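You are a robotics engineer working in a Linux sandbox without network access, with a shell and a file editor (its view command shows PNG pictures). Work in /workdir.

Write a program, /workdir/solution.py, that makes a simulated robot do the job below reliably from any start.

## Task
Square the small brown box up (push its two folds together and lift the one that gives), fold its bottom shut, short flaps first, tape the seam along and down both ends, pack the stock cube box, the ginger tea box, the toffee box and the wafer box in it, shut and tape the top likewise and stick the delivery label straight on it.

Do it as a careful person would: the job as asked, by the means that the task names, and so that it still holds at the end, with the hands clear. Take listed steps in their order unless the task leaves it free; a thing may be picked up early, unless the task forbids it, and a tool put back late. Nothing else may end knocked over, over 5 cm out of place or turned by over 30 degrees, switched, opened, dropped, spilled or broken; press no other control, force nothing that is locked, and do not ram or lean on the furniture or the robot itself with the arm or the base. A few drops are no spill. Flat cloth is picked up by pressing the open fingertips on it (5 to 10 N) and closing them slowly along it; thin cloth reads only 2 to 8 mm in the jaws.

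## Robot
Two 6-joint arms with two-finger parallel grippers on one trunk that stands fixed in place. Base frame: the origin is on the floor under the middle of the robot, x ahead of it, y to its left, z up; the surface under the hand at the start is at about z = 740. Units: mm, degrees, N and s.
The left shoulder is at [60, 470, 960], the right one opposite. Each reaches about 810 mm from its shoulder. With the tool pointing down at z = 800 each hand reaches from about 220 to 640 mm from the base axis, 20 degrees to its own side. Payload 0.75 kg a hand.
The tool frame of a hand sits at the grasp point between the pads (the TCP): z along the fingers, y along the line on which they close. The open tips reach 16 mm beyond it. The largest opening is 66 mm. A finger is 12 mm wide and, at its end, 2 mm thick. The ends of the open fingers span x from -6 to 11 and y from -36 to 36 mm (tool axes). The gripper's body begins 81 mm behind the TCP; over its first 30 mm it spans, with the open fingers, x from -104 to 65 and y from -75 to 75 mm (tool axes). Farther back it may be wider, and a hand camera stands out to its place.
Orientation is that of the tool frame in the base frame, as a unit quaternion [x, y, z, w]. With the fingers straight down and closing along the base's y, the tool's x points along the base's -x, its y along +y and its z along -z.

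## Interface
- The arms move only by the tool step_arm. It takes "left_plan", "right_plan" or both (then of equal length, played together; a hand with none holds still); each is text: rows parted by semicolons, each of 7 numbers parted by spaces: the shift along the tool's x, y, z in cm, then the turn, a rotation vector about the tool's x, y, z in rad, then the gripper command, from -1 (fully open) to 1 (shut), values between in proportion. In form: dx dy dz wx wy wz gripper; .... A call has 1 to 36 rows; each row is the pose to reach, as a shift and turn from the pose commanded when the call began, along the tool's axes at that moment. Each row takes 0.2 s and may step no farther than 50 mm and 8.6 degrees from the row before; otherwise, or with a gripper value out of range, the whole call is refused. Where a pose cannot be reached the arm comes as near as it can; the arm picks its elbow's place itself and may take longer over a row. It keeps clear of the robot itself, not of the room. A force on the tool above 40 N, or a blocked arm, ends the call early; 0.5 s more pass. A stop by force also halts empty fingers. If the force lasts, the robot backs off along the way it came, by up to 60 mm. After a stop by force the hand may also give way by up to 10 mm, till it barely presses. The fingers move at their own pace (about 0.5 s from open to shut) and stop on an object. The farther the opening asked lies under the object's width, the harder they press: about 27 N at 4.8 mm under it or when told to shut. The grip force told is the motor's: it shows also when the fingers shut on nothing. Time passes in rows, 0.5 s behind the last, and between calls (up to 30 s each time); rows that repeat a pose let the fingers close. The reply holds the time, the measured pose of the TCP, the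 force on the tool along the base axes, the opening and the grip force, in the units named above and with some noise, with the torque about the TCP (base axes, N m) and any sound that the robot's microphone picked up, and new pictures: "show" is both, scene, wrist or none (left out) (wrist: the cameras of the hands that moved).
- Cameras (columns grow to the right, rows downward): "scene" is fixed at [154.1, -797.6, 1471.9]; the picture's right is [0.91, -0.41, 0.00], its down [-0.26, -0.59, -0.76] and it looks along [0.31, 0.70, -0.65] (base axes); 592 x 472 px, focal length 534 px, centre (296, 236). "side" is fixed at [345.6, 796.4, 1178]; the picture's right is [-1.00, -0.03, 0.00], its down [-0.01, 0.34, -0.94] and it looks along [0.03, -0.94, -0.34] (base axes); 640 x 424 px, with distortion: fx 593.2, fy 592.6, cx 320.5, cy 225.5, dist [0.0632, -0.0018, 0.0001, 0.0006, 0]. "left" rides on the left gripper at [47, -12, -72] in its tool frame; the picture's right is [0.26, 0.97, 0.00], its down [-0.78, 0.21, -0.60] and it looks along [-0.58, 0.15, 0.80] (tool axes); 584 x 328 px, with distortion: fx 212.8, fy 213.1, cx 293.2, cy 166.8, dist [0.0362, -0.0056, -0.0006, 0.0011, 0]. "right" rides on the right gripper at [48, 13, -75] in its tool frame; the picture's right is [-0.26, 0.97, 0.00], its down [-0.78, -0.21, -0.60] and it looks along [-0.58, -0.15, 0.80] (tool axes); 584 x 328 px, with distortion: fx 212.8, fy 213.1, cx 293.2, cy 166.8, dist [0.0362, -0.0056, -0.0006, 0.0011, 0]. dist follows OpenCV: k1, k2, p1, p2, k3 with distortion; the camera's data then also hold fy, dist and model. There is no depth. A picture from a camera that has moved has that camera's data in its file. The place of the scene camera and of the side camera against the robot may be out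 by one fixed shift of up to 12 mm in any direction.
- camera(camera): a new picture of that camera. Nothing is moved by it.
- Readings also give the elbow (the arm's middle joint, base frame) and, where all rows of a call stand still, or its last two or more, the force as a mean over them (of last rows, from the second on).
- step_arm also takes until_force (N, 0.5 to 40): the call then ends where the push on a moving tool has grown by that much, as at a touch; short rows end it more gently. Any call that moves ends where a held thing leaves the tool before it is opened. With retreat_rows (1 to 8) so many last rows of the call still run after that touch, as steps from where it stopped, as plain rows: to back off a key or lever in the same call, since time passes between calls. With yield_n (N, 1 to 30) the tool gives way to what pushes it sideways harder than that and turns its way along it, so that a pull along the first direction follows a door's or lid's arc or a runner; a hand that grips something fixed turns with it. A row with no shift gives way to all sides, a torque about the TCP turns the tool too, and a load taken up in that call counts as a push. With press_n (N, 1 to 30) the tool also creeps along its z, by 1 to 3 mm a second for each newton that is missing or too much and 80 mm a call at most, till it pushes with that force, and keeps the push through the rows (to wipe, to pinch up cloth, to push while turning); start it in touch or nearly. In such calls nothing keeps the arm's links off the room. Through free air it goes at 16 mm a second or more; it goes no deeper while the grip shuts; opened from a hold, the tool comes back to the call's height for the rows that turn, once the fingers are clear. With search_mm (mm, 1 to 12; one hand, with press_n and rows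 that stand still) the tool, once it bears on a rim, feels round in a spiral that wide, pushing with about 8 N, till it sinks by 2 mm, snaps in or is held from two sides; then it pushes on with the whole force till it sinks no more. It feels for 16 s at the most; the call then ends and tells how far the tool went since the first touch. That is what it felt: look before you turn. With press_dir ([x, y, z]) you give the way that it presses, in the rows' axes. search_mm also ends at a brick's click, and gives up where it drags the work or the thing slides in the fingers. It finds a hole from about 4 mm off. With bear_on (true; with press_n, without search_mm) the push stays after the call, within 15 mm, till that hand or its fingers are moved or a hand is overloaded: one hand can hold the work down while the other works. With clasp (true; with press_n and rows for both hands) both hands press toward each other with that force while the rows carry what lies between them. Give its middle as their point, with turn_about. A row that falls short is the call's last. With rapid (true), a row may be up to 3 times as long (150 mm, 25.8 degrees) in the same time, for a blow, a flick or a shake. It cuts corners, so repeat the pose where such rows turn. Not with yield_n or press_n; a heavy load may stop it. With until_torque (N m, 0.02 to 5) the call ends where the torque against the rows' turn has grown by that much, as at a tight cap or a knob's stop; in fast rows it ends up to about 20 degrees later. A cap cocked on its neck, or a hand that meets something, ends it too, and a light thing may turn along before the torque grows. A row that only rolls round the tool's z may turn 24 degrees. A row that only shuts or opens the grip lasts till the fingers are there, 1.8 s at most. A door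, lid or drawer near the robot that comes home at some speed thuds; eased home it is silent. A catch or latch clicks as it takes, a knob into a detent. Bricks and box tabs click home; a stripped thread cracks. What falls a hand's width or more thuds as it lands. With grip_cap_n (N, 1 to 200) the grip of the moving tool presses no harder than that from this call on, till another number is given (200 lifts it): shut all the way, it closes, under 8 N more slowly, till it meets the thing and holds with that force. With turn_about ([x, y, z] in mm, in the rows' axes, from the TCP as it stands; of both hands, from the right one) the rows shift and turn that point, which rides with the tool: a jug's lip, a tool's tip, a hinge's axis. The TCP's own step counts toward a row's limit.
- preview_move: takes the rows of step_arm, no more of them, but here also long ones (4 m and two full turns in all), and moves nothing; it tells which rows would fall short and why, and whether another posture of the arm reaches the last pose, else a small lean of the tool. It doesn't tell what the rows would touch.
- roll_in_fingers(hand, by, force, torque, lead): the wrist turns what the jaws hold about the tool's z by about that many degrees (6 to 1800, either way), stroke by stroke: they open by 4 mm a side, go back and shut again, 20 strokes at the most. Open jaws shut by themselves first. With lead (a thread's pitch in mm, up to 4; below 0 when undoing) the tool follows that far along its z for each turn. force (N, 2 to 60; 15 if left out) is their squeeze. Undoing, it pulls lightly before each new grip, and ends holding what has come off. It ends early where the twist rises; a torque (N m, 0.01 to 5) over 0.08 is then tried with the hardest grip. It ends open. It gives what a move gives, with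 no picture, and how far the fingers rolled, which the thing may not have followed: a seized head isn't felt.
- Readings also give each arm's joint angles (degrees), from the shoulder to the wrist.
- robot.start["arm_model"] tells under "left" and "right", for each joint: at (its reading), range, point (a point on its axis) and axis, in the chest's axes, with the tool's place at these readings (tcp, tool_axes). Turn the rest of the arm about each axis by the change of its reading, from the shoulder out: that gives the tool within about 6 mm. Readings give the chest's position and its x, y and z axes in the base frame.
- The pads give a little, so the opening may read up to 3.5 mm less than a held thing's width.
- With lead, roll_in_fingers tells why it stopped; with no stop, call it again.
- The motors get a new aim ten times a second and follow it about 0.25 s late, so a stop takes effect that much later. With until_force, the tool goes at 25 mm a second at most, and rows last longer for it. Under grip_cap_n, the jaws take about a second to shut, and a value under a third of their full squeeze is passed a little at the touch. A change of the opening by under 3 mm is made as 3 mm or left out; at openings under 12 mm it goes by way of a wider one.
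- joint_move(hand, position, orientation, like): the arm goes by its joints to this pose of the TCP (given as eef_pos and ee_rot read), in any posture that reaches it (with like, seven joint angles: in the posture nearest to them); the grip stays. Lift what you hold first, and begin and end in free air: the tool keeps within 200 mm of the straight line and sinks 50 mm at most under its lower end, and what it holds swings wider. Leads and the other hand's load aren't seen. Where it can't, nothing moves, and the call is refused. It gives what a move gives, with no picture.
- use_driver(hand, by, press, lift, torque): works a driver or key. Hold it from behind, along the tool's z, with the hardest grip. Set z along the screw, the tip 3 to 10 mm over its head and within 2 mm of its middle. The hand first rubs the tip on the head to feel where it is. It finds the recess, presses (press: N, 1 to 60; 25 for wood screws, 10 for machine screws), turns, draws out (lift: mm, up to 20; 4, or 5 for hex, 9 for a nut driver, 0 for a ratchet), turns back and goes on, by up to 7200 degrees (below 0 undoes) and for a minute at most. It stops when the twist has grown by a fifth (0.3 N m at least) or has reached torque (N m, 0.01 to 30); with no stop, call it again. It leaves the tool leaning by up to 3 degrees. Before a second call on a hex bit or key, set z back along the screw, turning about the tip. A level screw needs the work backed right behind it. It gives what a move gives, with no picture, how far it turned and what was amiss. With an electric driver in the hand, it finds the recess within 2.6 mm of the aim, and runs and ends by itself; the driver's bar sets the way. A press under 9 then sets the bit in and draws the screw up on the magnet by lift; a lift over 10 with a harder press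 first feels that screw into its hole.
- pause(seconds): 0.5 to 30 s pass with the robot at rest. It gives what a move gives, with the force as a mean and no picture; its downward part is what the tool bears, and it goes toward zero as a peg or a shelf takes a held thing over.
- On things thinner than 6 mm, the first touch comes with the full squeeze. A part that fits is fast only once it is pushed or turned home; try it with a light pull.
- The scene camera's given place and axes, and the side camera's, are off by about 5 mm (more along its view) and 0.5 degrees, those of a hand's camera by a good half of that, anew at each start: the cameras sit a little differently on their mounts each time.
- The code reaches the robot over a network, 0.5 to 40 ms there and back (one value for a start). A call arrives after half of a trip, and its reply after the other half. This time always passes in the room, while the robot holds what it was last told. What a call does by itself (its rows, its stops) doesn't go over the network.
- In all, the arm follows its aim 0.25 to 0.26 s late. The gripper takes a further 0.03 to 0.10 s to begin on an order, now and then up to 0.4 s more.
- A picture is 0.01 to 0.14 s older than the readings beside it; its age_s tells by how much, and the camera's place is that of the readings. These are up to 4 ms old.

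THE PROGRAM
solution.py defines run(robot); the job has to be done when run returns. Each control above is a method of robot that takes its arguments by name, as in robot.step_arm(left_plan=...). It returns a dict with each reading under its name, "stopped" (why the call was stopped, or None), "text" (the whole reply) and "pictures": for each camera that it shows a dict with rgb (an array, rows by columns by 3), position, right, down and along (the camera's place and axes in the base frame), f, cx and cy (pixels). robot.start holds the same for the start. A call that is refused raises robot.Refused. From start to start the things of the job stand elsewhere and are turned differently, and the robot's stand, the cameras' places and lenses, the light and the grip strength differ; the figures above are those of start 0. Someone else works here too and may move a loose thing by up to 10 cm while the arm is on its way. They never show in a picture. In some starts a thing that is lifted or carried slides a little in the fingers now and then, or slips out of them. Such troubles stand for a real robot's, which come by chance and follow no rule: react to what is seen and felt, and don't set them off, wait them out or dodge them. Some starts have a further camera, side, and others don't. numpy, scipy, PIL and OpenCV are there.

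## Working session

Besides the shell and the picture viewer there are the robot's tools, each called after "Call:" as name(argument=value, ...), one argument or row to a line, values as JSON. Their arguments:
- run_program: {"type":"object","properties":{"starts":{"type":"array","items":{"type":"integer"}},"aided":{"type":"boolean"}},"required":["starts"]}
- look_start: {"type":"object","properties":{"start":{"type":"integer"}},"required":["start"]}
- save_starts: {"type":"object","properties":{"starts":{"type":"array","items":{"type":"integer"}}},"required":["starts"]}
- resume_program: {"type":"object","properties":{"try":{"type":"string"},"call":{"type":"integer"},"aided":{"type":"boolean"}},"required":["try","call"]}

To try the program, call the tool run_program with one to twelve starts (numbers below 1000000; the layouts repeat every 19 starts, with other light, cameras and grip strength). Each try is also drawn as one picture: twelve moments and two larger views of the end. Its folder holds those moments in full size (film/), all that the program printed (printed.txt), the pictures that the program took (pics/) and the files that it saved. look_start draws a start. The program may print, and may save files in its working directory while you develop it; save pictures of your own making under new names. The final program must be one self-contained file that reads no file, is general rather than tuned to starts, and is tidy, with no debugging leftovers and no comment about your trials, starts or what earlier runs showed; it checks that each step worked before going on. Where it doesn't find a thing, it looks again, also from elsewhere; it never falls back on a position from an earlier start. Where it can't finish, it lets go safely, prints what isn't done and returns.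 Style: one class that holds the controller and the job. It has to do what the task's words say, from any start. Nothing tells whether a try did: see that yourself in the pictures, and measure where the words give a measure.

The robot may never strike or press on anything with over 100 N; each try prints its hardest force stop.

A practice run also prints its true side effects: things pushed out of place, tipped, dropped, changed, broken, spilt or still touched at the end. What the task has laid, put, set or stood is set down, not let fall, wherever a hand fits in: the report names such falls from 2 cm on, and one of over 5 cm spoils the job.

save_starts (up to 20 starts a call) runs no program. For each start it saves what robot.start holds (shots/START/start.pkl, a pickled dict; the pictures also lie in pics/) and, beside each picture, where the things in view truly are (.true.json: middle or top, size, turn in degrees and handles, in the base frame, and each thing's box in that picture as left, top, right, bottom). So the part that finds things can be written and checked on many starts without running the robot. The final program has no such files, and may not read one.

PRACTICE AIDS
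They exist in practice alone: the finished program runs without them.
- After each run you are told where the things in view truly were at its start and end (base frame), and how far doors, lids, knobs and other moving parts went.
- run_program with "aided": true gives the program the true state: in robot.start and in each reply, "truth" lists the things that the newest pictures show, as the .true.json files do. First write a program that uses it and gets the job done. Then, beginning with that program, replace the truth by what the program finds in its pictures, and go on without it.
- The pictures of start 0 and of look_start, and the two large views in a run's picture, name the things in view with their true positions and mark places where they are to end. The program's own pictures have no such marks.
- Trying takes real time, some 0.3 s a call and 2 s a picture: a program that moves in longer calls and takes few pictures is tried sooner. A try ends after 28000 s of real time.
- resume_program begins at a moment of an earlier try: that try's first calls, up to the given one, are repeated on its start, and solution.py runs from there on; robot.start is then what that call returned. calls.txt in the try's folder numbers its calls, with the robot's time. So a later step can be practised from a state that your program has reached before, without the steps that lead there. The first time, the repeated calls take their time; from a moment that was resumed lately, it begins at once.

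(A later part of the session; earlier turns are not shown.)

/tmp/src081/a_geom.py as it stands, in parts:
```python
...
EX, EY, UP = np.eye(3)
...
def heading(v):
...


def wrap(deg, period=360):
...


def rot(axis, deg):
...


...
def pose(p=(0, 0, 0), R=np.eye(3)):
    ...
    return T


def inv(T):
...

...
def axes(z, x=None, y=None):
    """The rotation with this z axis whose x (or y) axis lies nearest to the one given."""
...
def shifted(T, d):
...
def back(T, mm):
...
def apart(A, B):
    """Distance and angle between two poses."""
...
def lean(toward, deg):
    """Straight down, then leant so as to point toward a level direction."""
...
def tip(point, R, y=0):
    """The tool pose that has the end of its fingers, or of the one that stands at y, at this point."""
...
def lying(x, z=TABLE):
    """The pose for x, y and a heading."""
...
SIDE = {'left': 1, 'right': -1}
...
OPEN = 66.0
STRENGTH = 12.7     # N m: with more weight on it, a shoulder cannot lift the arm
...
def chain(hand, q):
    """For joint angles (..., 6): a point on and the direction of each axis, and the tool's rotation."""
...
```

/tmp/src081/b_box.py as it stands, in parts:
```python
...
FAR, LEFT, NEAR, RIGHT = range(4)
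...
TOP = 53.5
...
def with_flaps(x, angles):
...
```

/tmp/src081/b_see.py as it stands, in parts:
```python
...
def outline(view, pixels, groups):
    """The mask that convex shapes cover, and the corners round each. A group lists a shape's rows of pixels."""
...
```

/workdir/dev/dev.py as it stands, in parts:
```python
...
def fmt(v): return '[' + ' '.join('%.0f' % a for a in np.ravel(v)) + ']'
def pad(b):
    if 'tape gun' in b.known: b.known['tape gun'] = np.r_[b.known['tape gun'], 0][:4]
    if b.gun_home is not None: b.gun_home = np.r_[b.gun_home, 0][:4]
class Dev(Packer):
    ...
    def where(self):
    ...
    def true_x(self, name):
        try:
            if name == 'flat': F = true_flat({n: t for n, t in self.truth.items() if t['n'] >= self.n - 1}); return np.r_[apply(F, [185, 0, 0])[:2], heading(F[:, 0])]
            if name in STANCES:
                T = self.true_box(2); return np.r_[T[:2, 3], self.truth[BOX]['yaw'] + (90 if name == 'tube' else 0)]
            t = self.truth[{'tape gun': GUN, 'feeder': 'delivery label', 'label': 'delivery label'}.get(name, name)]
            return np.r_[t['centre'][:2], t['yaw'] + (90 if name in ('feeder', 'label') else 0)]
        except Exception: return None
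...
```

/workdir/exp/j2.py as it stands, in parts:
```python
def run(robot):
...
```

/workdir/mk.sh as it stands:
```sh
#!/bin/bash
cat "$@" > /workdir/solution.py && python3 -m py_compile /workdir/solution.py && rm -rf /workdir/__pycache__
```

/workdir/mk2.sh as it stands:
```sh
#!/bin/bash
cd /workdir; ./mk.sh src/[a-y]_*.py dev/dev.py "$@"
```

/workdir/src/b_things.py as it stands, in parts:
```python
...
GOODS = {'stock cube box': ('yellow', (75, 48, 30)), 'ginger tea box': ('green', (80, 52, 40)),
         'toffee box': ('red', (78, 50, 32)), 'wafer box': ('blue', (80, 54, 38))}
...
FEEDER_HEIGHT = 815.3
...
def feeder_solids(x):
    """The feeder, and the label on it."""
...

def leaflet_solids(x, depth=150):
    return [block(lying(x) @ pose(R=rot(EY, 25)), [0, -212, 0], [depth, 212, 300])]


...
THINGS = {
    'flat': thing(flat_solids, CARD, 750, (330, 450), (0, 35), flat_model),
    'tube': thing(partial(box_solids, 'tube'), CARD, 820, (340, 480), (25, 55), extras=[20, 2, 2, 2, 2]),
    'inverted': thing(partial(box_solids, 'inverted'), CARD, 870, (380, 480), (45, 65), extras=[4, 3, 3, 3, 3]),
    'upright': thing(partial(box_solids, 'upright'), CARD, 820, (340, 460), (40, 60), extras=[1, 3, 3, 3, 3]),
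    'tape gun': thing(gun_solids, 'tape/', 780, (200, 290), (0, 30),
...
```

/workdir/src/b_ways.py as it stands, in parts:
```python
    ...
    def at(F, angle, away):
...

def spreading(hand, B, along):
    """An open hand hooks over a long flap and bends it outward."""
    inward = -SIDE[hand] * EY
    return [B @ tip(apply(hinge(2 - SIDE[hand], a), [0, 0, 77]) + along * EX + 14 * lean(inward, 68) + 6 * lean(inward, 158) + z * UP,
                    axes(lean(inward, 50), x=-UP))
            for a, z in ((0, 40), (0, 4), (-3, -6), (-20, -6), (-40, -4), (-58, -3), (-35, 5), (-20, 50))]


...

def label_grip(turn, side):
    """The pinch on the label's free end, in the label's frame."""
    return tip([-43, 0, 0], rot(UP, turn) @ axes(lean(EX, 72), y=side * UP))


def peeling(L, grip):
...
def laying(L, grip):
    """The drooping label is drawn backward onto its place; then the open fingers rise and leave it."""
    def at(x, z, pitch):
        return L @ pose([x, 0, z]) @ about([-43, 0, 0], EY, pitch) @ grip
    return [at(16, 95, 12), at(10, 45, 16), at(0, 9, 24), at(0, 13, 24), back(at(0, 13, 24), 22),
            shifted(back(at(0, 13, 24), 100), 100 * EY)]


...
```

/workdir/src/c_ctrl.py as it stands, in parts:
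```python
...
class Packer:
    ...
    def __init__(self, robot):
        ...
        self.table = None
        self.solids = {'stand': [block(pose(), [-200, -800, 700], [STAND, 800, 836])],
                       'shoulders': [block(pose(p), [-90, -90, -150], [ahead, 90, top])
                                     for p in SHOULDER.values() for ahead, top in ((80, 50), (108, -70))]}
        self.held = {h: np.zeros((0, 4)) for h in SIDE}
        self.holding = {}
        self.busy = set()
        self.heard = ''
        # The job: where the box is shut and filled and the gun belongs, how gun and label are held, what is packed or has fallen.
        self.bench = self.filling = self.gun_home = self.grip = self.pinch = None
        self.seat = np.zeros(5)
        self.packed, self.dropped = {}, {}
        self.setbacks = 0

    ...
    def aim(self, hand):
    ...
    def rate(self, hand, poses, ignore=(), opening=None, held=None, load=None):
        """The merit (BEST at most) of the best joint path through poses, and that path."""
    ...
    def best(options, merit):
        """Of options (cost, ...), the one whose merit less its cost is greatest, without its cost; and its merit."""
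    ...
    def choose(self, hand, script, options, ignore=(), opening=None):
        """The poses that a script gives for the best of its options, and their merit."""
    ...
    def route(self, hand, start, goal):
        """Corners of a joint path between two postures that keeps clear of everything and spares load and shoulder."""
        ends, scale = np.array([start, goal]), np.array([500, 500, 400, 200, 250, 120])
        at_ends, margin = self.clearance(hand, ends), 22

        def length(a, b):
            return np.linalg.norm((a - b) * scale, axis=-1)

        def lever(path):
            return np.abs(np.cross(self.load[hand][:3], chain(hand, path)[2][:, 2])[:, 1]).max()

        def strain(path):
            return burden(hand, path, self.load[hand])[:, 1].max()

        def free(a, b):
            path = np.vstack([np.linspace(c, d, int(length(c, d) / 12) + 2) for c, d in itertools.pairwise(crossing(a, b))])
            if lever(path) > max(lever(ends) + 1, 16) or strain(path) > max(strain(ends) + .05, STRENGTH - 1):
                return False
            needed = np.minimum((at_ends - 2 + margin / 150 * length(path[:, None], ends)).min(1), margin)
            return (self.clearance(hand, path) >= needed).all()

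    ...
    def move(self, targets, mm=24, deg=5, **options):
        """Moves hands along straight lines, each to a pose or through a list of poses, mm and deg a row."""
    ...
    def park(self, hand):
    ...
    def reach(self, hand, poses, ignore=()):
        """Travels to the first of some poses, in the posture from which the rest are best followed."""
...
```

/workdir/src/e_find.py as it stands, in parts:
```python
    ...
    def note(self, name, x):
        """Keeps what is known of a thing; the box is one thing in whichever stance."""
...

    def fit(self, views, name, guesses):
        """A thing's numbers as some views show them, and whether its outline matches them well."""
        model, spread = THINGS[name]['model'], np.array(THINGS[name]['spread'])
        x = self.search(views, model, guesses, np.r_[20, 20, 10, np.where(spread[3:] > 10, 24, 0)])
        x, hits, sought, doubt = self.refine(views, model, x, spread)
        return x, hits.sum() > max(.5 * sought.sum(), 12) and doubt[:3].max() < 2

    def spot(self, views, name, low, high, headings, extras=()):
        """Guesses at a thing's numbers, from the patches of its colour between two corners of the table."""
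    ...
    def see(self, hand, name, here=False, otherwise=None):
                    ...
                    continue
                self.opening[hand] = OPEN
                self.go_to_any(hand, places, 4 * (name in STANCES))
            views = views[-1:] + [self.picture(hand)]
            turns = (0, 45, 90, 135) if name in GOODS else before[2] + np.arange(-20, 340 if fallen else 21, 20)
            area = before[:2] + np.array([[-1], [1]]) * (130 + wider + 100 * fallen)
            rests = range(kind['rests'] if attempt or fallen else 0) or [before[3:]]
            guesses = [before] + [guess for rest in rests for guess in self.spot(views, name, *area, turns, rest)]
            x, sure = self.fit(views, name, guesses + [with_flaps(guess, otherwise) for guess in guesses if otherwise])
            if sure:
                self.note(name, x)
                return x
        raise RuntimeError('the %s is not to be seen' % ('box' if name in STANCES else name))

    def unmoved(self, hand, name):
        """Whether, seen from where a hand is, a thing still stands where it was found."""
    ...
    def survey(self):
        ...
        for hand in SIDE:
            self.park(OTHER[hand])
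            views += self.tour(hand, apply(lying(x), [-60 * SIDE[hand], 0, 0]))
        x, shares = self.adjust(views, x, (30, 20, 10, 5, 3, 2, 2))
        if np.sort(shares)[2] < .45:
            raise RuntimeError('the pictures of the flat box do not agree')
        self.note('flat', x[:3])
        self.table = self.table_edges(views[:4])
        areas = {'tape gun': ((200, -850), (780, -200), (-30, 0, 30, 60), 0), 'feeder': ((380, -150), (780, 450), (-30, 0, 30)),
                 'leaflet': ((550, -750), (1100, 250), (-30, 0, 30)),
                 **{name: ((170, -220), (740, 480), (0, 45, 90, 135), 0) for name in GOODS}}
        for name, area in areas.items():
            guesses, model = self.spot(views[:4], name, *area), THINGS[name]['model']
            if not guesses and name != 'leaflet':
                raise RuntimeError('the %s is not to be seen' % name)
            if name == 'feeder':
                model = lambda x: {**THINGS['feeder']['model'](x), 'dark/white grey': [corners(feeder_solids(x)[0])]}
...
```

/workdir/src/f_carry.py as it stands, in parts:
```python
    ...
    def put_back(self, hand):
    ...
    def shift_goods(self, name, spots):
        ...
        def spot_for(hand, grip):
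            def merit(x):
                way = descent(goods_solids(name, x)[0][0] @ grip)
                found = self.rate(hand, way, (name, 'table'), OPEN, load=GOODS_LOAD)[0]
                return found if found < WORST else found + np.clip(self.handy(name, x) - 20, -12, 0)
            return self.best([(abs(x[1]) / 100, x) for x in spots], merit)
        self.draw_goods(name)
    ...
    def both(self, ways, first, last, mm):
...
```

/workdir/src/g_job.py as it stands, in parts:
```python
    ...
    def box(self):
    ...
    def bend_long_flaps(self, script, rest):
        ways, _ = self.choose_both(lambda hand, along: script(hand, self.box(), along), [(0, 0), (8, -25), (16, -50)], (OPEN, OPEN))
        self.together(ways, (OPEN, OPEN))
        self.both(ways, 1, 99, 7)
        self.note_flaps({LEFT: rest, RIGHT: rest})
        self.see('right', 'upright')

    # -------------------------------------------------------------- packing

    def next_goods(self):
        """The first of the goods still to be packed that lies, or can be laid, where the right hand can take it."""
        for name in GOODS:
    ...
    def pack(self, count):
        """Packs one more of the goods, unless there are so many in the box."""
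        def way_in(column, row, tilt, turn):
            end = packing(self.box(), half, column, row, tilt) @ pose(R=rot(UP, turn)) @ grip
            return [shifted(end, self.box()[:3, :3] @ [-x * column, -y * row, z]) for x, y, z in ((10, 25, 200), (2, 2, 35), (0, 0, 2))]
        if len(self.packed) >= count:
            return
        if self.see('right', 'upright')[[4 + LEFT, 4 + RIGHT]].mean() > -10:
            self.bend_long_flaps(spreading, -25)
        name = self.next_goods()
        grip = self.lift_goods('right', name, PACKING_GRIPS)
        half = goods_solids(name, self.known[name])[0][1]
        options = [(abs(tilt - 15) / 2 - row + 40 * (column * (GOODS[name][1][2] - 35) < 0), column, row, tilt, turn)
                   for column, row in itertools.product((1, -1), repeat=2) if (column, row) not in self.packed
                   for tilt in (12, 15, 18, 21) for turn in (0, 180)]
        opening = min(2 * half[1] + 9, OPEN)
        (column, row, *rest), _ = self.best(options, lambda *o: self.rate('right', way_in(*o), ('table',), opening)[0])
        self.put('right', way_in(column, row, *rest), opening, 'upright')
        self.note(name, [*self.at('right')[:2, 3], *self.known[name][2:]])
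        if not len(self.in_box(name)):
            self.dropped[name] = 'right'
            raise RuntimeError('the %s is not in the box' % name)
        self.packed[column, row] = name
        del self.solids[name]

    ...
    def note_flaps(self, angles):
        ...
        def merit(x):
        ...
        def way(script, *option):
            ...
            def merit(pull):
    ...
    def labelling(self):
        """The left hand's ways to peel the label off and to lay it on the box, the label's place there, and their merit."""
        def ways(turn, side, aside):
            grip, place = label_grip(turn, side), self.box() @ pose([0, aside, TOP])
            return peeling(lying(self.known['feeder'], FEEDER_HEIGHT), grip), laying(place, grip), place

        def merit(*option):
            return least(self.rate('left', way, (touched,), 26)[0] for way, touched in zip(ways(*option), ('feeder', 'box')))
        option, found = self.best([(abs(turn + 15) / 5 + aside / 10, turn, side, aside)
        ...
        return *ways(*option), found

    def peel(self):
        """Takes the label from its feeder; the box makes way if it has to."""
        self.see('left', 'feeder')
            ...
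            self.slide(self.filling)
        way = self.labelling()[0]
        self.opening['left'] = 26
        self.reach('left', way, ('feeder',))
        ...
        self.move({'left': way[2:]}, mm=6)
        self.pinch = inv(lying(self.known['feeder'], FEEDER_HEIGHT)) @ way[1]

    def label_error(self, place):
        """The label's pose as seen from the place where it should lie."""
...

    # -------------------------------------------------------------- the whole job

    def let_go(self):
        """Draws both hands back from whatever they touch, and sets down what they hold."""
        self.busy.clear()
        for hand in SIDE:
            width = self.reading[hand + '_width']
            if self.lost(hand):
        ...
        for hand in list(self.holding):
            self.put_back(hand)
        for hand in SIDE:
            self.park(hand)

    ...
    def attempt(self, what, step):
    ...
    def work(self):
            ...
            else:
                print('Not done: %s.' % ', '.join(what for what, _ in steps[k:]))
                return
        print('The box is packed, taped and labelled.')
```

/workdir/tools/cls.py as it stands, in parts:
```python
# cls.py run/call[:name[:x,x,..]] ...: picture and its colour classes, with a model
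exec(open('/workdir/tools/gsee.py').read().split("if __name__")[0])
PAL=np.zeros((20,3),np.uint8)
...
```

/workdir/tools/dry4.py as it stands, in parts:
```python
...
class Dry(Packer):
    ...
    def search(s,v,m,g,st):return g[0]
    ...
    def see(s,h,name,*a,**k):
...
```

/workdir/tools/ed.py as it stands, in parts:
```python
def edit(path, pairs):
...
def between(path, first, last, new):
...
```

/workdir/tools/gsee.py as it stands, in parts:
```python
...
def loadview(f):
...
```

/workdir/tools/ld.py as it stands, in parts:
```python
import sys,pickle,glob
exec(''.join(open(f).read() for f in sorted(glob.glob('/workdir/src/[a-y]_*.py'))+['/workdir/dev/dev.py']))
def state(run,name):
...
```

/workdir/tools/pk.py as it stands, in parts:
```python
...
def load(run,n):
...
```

```bash
cd /workdir && cp -r src /tmp/src084 && python3 - <<'EOF'
import sys; sys.path.insert(0,'tools')
from ed import edit, between
edit('src/b_ways.py',[
("for a, z in ((0, 40), (0, 4), (-3, -6), (-20, -6),","for a, z in ((start, 40), (start, 4), (start - 5, -6), (-20, -6),"),
('''def spreading(hand, B, along):
    """An open hand hooks over a long flap and bends it outward."""''','''def spreading(hand, B, along, start):
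    """An open hand hooks over a long flap that leans inward by start at most, and bends it outward."""'''),
('''def label_grip(turn, side):
    """The pinch on the label's free end, in the label's frame."""
    return tip([-43, 0, 0], rot(UP, turn) @ axes(lean(EX, 72), y=side * UP))''','''def label_grip(turn, side, slant):
    """The pinch on the label's free end, in the label's frame. Once pinched, that end lies along the fingers: slant 90."""
    return tip([-43, 0, 0], rot(UP, turn) @ axes(lean(EX, slant), y=side * UP))'''),
('''    return [at(16, 95, 12), at(10, 45, 16), at(0, 9, 24), at(0, 13, 24), back(at(0, 13, 24), 22),
            shifted(back(at(0, 13, 24), 100), 100 * EY)]''','''    loose = at(2, 14, 42)
    return [at(16, 95, 30), at(10, 45, 34), at(2, 13, 42), loose, back(loose, 22), shifted(back(loose, 100), 100 * EY)]'''),
])
edit('src/g_job.py',[
('''        self.both(ways, 1, 99, 7)
        self.note_flaps({LEFT: rest, RIGHT: rest})
        self.see('right', 'upright')
''','''        self.both(ways, 1, 99, 7)
        before = dict(enumerate(self.known['upright'][4:]))
        self.note_flaps({LEFT: rest, RIGHT: rest})
        self.see('right', 'upright', otherwise=before)
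'''),
('''        if self.see('right', 'upright')[[4 + LEFT, 4 + RIGHT]].mean() > -10:
            self.bend_long_flaps(spreading, -25)
''','''        self.see('right', 'upright')
        for farther in (5, 11):
            flaps = self.known['upright'][[4 + LEFT, 4 + RIGHT]]
            if flaps.mean() > -10:
                self.bend_long_flaps(partial(spreading, start=np.clip(flaps.max(), 0, 5) + farther), -25)
'''),
('''        """The left hand's ways to peel the label off and to lay it on the box, the label's place there, and their merit."""
        def ways(turn, side, aside):
            grip, place = label_grip(turn, side), self.box() @ pose([0, aside, TOP])
            return peeling(lying(self.known['feeder'], FEEDER_HEIGHT), grip), laying(place, grip), place
''','''        """The left hand's ways to peel the label off and to lay it on the box, its pinch on the label, and their merit."""
        def ways(turn, side, aside):
            feeder, pinch = lying(self.known['feeder'], FEEDER_HEIGHT), label_grip(turn, side, 90)
            return peeling(feeder, label_grip(turn, side, 72)), laying(self.box() @ pose([0, aside, TOP]), pinch), pinch
'''),
("        way = self.labelling()[0]\n","        way, _, pinch, _ = self.labelling()\n"),
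("        self.pinch = inv(lying(self.known['feeder'], FEEDER_HEIGHT)) @ way[1]\n","        self.pinch = pinch\n"),
])
EOF
grep -n "def with_flaps" -A6 src/*.py; grep -n "def label_error" -A48 src/g_job.py | head -5; cat tools/dry4.py; cat src/b_box.py
```

```text
src/b_box.py:38:def with_flaps(x, angles):
src/b_box.py-39-    return np.r_[x[:4], [angles.get(flap, x[4 + flap]) for flap in range(4)]]
src/b_box.py-40-
src/b_box.py-41-
src/b_box.py-42-def footprint(x, margin=0):
src/b_box.py-43-    return block(lying(x), [-114 - margin, -79 - margin, 0], [114 + margin, 79 + margin, 60])
598:    def label_error(self, place):
599-        """The label's pose as seen from the place where it should lie."""
600-        self.note('label', [*place[:2, 3], heading(place[:, 0]), 12])
601-        return inv(place) @ lying(self.see('right', 'label'), place[2, 3])
602-
# dry4.py starts...: the whole job, kinematic only
import sys,os
os.environ['OMP_NUM_THREADS']=os.environ['OPENBLAS_NUM_THREADS']='1'
exec(open('/workdir/tools/ld.py').read())
LAY=pickle.load(open('/workdir/tools/layouts.pkl','rb'))
class Dry(Packer):
    def __init__(s,st):
        class R:
            class Refused(Exception):pass
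            start=pickle.load(open('/workdir/shots/%d/start.pkl'%st,'rb'))
        Packer.__init__(s,R);s.st=st;s.out=[];s.n=0;s.pics=0
    def call(s,control,**a):
        r=dict(s.reading);r['text']='clock';r['stopped']=None;n=0;s.n+=1;s.heard='rip snap'
        for h in SIDE:
            r[h+'_joint angles']=np.insert(np.degrees(s.wanted[h]),2,0)
            if h+'_plan' in a:
                f=sys._getframe(4);r[h+'_width']=s.opening[h] or (f.f_locals['width'] if f.f_code.co_name=='take' else r[h+'_width'] if h in s.holding else 2.4)
                A=np.array([[0]*7]+[[float(v) for v in x.split()] for x in a[h+'_plan'].split(';')]);n=len(A)
                Rr=Rotation.from_rotvec(A[:,3:6]);d=np.linalg.norm(np.diff(A[:,:3],axis=0),axis=1).max()*10;t=np.degrees((Rr[:-1].inv()*Rr[1:]).magnitude()).max()
                if d>50 or t>8.6: s.out.append('STEP %s %.0f %.1f %s'%(h,d,t,f.f_code.co_name))
        r['clock']+=.2*n+.3;s.reading=r;return r
    def play(s,paths,**o):
        for h,p in paths.items():
            if not len(p):continue
            if len(paths)==1:
                g=s.arm_gap(h,np.array(p)).min()
                if g<float(os.environ.get('G',-9)):s.out.append('ARMS %s %.0f'%(s.caller(),g))
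            ig=('box','table','arm',sys._getframe(2).f_locals.get('name'),sys._getframe(3).f_locals.get('name'));c=s.clearance(h,np.array(p),ig,max(s.opening[h],s.reading[h+'_width']*(h in s.holding))).min()
            if c<0 and not s.caller().startswith('peel'):s.out.append('HIT %s %s %.0f'%(s.caller(),min((n for n in s.solids if n not in ig),key=lambda n:s.clearance(h,np.array(p),[m for m in s.solids if m!=n]+['table','arm']).min())[:6],c))
        return Packer.play(s,paths,**o)
    def caller(s):
        f=sys._getframe(2)
        while f.f_code.co_name in('move','together','both','reach','travel','jaws','settle'):f=f.f_back
        return '%s:%d'%(f.f_code.co_name,f.f_lineno)
    def survey(s):
        for n,x in LAY[s.st].items(): s.note(n,np.r_[x,0] if n=='tape gun' else x)
        s.table={9:(250,490),0:(245,435),16:(300,335),18:(245,400),2:(215,395),6:(222,390),13:(210,340),15:(210,400)}.get(s.st,(210,440))
    def picture(s,h):
        s.pics+=1;return dict(hand=h,joints=s.joints(h))
    def spot(s,v,name,*a,**k):return [s.known[name]]
    def fit(s,views,name,guesses):return s.known[name],True
    def taped(s,end,looks=3):
        try:Packer.taped(s,end)
        except KeyError:return sys._getframe(1).f_code.co_name!='turn_over'
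    def sliding(s,*a):
        if len(a)==3 and sys._getframe(3).f_code.co_name!='fold_short_flaps':s.out.append('slide-'+sys._getframe(3).f_code.co_name)
        return Packer.sliding(s,*a)
    def log(s,*a):pass
    def in_box(s,n):return np.ones((9,3))
    def search(s,v,m,g,st):return g[0]
    def cover(s,*a):return 0
    def unmoved(s,*a):s.pics+=1;return True
    def see_gun(s,**k):s.pics+=1
    def reach(s,hand,poses,ignore=(),*a):
        m,p=s.rate(hand,poses,ignore,*a)
        if m<float(os.environ.get('M',5)):s.out.append('%s %s m%.0f'%(s.caller(),hand[0],m)+('(e%.0f c%.0f)'%(s.ease(p),s.clearance(hand,p,(*ignore,'arm'),*a).min()) if p is not None else ''))
        Packer.reach(s,hand,poses,ignore,*a)
    def shift_goods(s,name,*a):
        ok=Packer.shift_goods(s,name,*a);sys._getframe(1).f_code.co_name!='next_goods' and s.out.append('%s->%s'%(name[:3],ok and fmt(s.known[name][:2])));return ok
    def take(s,h,name,*a):
        o=Packer.take(s,h,name,*a)
        if np.ndim(o[0]) or (o[:2]!=[15,76] if name=='tape gun' else o[1] or abs(o[0])>24):s.out.append('%s %s%s'%(h[0],name[:3],fmt(np.hstack(o))))
        return o
    def choose_places(s):
        p=Packer.choose_places(s)
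        if np.abs(s.bench-BENCH).max():s.out.append('bench '+fmt(s.bench))
        if np.abs(s.filling-FILLING).max():s.out.append('fill '+fmt(s.filling))
    def choose_drag(s):
        a,p=Packer.choose_drag(s)
        if p.any():s.after=dragged(s.known['flat'],a,p);s.out.append('drag %d %s->%s'%(a,fmt(p[:2]),fmt(s.after)))
        return a,p
    def see(s,h,name,*a,**k):
        if name=='flat' and hasattr(s,'after'):s.note('flat',s.after)
        return Packer.see(s,h,name,*a,**k)
    def pressing(s,*a):return 40 if sys._getframe(1).f_code.co_name=='shut' else 22
    def bear(s,h,f):s.move({h:shifted(s.aim(h),-10*UP)});return 10
    def travel(s,h,g):
        t=s.reading['clock'];c=time.process_time();Packer.travel(s,h,g)
        if s.load[h][:3].any() and os.environ.get('T'):s.out.append('gun %.0fs cpu%.1f'%(s.reading['clock']-t,time.process_time()-c))
if os.path.exists('/workdir/tools/dry_more.py'):exec(open('/workdir/tools/dry_more.py').read())
def one(st):
    b=Dry(st);t0=time.process_time()
    for k,(what,step) in enumerate(b.steps()):
        try: step()
        except RuntimeError as e:
            b.out.append('ERR %s: %s %s'%(what,e,['%s:%d'%(f.name,f.lineno) for f in traceback.extract_tb(sys.exc_info()[2])][1:4]));break
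    if list(b.packed.values())!=list(GOODS):b.out.append('order '+''.join(n[0] for n in b.packed.values()))
    return '%d t%d n%d p%d cpu%d | '%(st,b.reading['clock'],b.n,b.pics,time.process_time()-t0)+'; '.join(dict.fromkeys(b.out))
if __name__=='__main__':
    import multiprocessing as mp
    with mp.Pool(os.cpu_count()) as P:
        for r in P.imap(one,[int(a) for a in sys.argv[1:]] or range(19)):print(r,flush=True)

# ------------------------------------------------------------------ the box

FAR, LEFT, NEAR, RIGHT = range(4)
OVER = pose(R=rot(EY, 180))
BOX_HEIGHT = {'inverted': 866.3, 'upright': 792.5}
TOP = 53.5
BENCH, FILLING = np.array([355., -130, -31]), np.array([370., -235, 0])
CREEP = np.array([0, -10, -5])      # how the light, empty box shifts while its short flaps pull it square


def hinge(side, angle=0.0, skew=0.0):
    """An upper flap in the frame of the standing box: x inward, y along its crease, z along the flap."""
    x, y, z = rot(UP, 90 * side) @ ([76.75, 0, 51] if side % 2 else [111.75, 0, 47])
    turn = 180 + 90 * side - (0 if side % 2 else skew)
    return pose([x + y * sin(skew), y * cos(skew), z], rot(UP, turn) @ rot(EY, angle))


def box_pose(stance, x):
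    """The frame of the squared box: in its middle, x along the seam, z through the end that is worked on."""
    if stance == 'tube':
        return lying(x, TABLE + 1.75 + 76.75 * cos(x[3])) @ pose(R=axes(-EX, y=-UP))
    return lying(x, BOX_HEIGHT[stance])


def box_solids(stance, x):
    """Walls and flaps of the squared box. x: its place and heading, its skew, and how far its flaps are folded."""
    B, solids = box_pose(stance, x), []
    for side in range(4):
        half = 110 if side % 2 else 74
        wall = B @ hinge(side, 0, x[3])
        below = (51 if side % 2 else 47) * 2 + (3 if stance == 'upright' else 76)
        solids.append(block(wall, [-1.75, -half - 1, -below], [1.75, half + 1, 0]))
        solids.append(block(wall @ pose(R=rot(EY, x[4 + side])), [-1.75, -half, 0], [1.75, half, 76]))
    return solids


def with_flaps(x, angles):
    return np.r_[x[:4], [angles.get(flap, x[4 + flap]) for flap in range(4)]]


def footprint(x, margin=0):
    return block(lying(x), [-114 - margin, -79 - margin, 0], [114 + margin, 79 + margin, 60])
```

```bash
cd /workdir && python3 - <<'EOF'
import sys; sys.path.insert(0,'tools')
from ed import edit, between
between('src/g_job.py',"    def label_error(self, place):","    # -------------------------------------------------------------- the whole job",
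'''    def label_error(self):
        """The label's pose as seen from the place where it should lie."""
        self.note('label', [*self.laid[:2, 3], heading(self.laid[:, 0]), 12])
        return inv(self.laid) @ lying(self.see('right', 'label'), self.laid[2, 3])

    def lay_label(self):
        """Lays the label on the box without letting go of it. As it may stick, it is not lifted again."""
        self.busy = {'left'}
        self.see('right', 'upright')
        places = [(aside / 10, self.box() @ pose([0, aside, TOP])) for aside in (0, 12, 25)]
        (place,), _ = self.best(places, lambda place: self.rate('left', laying(place, self.pinch), ('box',))[0])
        lay, self.held['left'] = laying(place, self.pinch), np.array([[0, 0, 65, 50.]])
        self.reach('left', lay, ('box',))
        self.held['left'] = np.zeros((0, 4))
        if not self.unmoved('right', 'upright'):
            raise RuntimeError('the box has been moved')
        self.move({'left': lay[1:3]}, mm=6, deg=3)
        self.laid = place

    def fix_label(self):
        """Slides the label straight, presses its far end on and lets go of it."""
        for askew in (2, 3)[self.setbacks // 2:]:
            error = self.label_error()
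            if np.less(apart(error, pose()), (18, askew)).all():
                break
            self.pinch = inv(between(pose(), error, min(1, 10 / apart(error, pose())[1]))) @ self.pinch
            self.move({'left': laying(self.laid, self.pinch)[2]}, mm=4, deg=1.5)
        lay = laying(self.laid, self.pinch)
        self.dab([38])
        self.opening['left'], self.pinch = 14, None
        self.move({'left': [lay[3], lay[3]]})
        self.move({'left': lay[4]}, mm=4)
        self.move({'left': lay[5]})
        self.busy.clear()
        self.move({'right': shifted(self.aim('right'), 35 * UP)})

    def label(self):
        if self.laid is None:
            if self.pinch is None:
                self.peel()
            self.lay_label()
        if self.pinch is not None:
            self.fix_label()
        self.dab([14, -14, -42])
        self.move({'right': shifted(self.aim('right'), 60 * UP)})
        print('The label lies %.0f mm and %.0f degrees off its place.' % apart(self.label_error(), pose()))

    def dab(self, spots):
        """Presses the label on at some spots along it, and stays on the last."""
        way, _ = self.choose('right', partial(dabbing, self.laid, spots), [(0, 1), (0, -1)], ('box',), 36)
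        self.opening['right'] = 36
        self.reach('right', way, ('box',))
        self.move({'right': way[1:]}, mm=6)

''')
edit('src/g_job.py',[
('''        """Draws both hands back from whatever they touch, and sets down what they hold."""
        self.busy.clear()
        for hand in SIDE:
''','''        """Draws the hands back from whatever they touch, and sets down what they hold. One that holds the laid label stays."""
        self.busy = set() if self.pinch is None or self.laid is None else {'left'}
        hands = [hand for hand in SIDE if hand not in self.busy]
        for hand in hands:
'''),
('''            self.put_back(hand)
        for hand in SIDE:
            self.park(hand)''','''            self.put_back(hand)
        for hand in hands:
            self.park(hand)'''),
('''            else:
                print('Not done''','''            else:
                self.opening['left'], self.pinch = OPEN, None
                self.attempt('let go', self.let_go)
                print('Not done'''),
])
edit('src/c_ctrl.py',[
('''        # The job: where the box is shut and filled and the gun belongs, how gun and label are held, what is packed or has fallen.
        self.bench = self.filling = self.gun_home = self.grip = self.pinch = None''',
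'''        # The job: the places of box, gun and label, how gun and label are held, what is packed and what has fallen.
        self.bench = self.filling = self.gun_home = self.laid = self.grip = self.pinch = None'''),
('''        """Corners of a joint path between two postures that keeps clear of everything and spares load and shoulder."""''',
'''        """Corners of a joint path between two postures that keeps clear of everything and spares load and shoulder.

        What the hand holds stays over the table.
        """'''),
('''        def free(a, b):
''','''        def overhang(path):
            x, y, _ = chain(hand, path)[0][:, 5].T
            return max(self.table[0] + 45 - x.min(), y.max() + 45 - self.table[1], 0) if hand in self.holding else 0

        def free(a, b):
'''),
('''            if lever(path) > max(lever(ends) + 1, 16) or strain(path) > max(strain(ends) + .05, STRENGTH - 1):
''','''            if lever(path) > max(lever(ends) + 1, 16) or strain(path) > max(strain(ends) + .05, STRENGTH - 1) \\
                    or overhang(path) > overhang(ends) + 3 + 30 * (22 - margin):
'''),
])
edit('src/f_carry.py',[
("            return self.best([(abs(x[1]) / 100, x) for x in spots], merit)","            return self.best([(abs(x[1]) / 100 + max(self.table[0] + 75 - x[0], 0) / 8, x) for x in spots], merit)"),
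])
edit('src/e_find.py',[
('''    def fit(self, views, name, guesses):
        """A thing's numbers as some views show them, and whether its outline matches them well."""''',
'''    def fit(self, views, name, guesses, loosely=False):
        """A thing's numbers as some views show them, and whether its outline matches them well.

        Fitted loosely, the box's flaps may be far from where they were.
        """'''),
("np.where(spread[3:] > 10, 24, 0)])","np.where(spread[3:] > (2 if loosely else 10), 24, 0)])"),
("            x, sure = self.fit(views, name, guesses + [with_flaps(guess, otherwise) for guess in guesses if otherwise])\n",
 "            guesses += [with_flaps(guess, otherwise) for guess in guesses if otherwise]\n            x, sure = self.fit(views, name, guesses, attempt > 1)\n"),
])
edit('tools/dry4.py',[("def fit(s,views,name,guesses):","def fit(s,views,name,*a):")])
edit('dev/dev.py',[("def pad(b):\n","def pad(b):\n    b.__dict__.setdefault('laid', None)\n")])
EOF
cat > tools/surv.py <<'EOF'
# surv.py runs...: the end of the survey again on the recorded pictures
import os
os.environ['OMP_NUM_THREADS']=os.environ['OPENBLAS_NUM_THREADS']='1'
exec(open('/workdir/tools/gsee.py').read().split("if __name__")[0])
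cv2.setNumThreads(1)
def one(run):
    m=pickle.load(open(run+'/m1.pkl','rb')); fs=[f for f in sorted(glob.glob(run+'/[0-9]*.pk')) if int(f[-6:-3])<=m['n']][-18:]
    views=[];T={}
    for f in fs:
        b,v,d=loadview(f); views.append(v); T.update({t['name']:t for t in d['truth'] or []})
    b.offset,b.base,b.mount,b.table=m['offset'],m['base'],m['mount'],m['table']; t0=time.process_time()
    try: b.find_things(views)
    except RuntimeError as e: return run+' '+str(e)
    out=[]
    for n,x in b.known.items():
        t=T.get({'tape gun':GUN,'feeder':'delivery label'}.get(n,n))
        if t:
            e=np.r_[x[:2]-t['centre'][:2],wrap(x[2]-t['yaw']-90*(n=='feeder'),180)]
            if np.abs(e/[1,1,.5]).max()>15: out.append('%s %s old %s'%(n,fmt(e),fmt(m['known'][n][:2]-t['centre'][:2])))
        elif n=='leaflet' and np.abs(x-m['known'][n]).max()>8: out.append('leaflet %s old %s'%(fmt(x),fmt(m['known'][n])))
    return '%s cpu%.0f %s'%(run[5:].replace('start',''),time.process_time()-t0,' '.join(out))
if __name__=='__main__':
    import multiprocessing as mp
    with mp.Pool(2) as P: print('; '.join(P.map(one,sys.argv[1:])))
EOF
python3 - <<'EOF'
import sys; sys.path.insert(0,'/workdir/tools')
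from ed import edit, between
s=open('/workdir/src/e_find.py').read()
i=s.index("        areas = {'tape gun'")
s=s[:i]+'''        self.find_things(views)
        del self.solids['unseen']

    def find_things(self, views):
        """Finds the things round the carton: of the patches that have a thing's colour, one that also has its outline."""
        areas = {'tape gun': ((200, -850), (780, -200), (-30, 0, 30, 60), 0),
                 'feeder': ((380, -150), (780, self.table[1]), (-30, 0, 30)),
                 'leaflet': ((550, -750), (1100, 250), (-30, 0, 30)),
                 **{name: ((170, -220), (740, 480), (0, 45, 90, 135), 0) for name in GOODS}}
        for name, area in areas.items():
            guesses, model = self.spot(views[:4], name, *area), feeder_model if name == 'feeder' else THINGS[name]['model']
            fits = []
            while guesses and len(fits) < 4 and not any(sure for _, sure in fits):
                rough = self.search(views[:4], model, guesses, np.r_[24, 24, 12, np.zeros(len(guesses[0]) - 3)])
                fits.append(self.fit(views, name, [rough]))
                guesses = [guess for guess in guesses if math.dist(guess[:2], rough[:2]) > 120 and name != 'leaflet']
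            if fits:
                self.note(name, max(fits, key=lambda fit: fit[1])[0])
            elif name != 'leaflet':
                raise RuntimeError('the %s is not to be seen' % name)
'''
open('/workdir/src/e_find.py','w').write(s)
edit('/workdir/src/b_things.py',[('''def leaflet_solids(''','''def feeder_model(x):
    feeder, label = map(corners, feeder_solids(x))
    return {'white/': [label], 'dark/white grey': [feeder]}


def leaflet_solids(''')])
EOF
time python3 tools/surv.py runs/079_* runs/081_* runs/084_*
```

```text
079_21 cpu3 ; 079_25 cpu3 ; 079_28 cpu3 ; 079_38 cpu3 ; 079_42 cpu3 leaflet [-82 13 90] old [-82 13]; 079_46 cpu3 leaflet [-93 -9 -89] old [-93 -9]; 079_49 cpu3 leaflet [-90 -11 90] old [-90 -11]; 079_50 cpu3 leaflet [-87 22 -90] old [-87 22]; 079_52 cpu3 ; 079_53 cpu3 leaflet [-87 -6 90] old [-87 -6]; 079_54 cpu3 ; 079_56 cpu3 ; 081_58 cpu3 ; 081_59 cpu3 ; 081_60 cpu3 ; 081_62 cpu3 ; 081_64 cpu3 ; 081_65 cpu3 leaflet [-91 -4 -89] old [-91 -4]; 081_67 cpu3 leaflet [-92 5 90] old [-92 5]; 081_68 cpu3 ; 081_70 cpu3 ; 081_73 cpu3 ; 081_74 cpu3 ; 081_75 cpu3 ; 084_76 cpu3 leaflet [-91 23 90] old [-91 23]; 084_78 cpu3 leaflet [-87 25 -89] old [-87 25]; 084_80 cpu3 leaflet [-82 13 89] old [-82 13]; 084_82 cpu3 leaflet [-81 11 -90] old [-81 11]; 084_84 cpu3 leaflet [-91 -6 90] old [-91 -6]; 084_85 cpu3 ; 084_87 cpu3 leaflet [-90 -14 89] old [-90 -14]; 084_88 cpu3 leaflet [-84 21 -90] old [-84 21]; 084_89 cpu3 leaflet [-88 -19 -90] old [-88 -19]; 084_90 cpu3 leaflet [-94 3 -90] old [-94 3]; 084_91 cpu3 ; 084_92 cpu3 
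real	1m28.322s
user	2m35.860s
sys	0m1.486s
```

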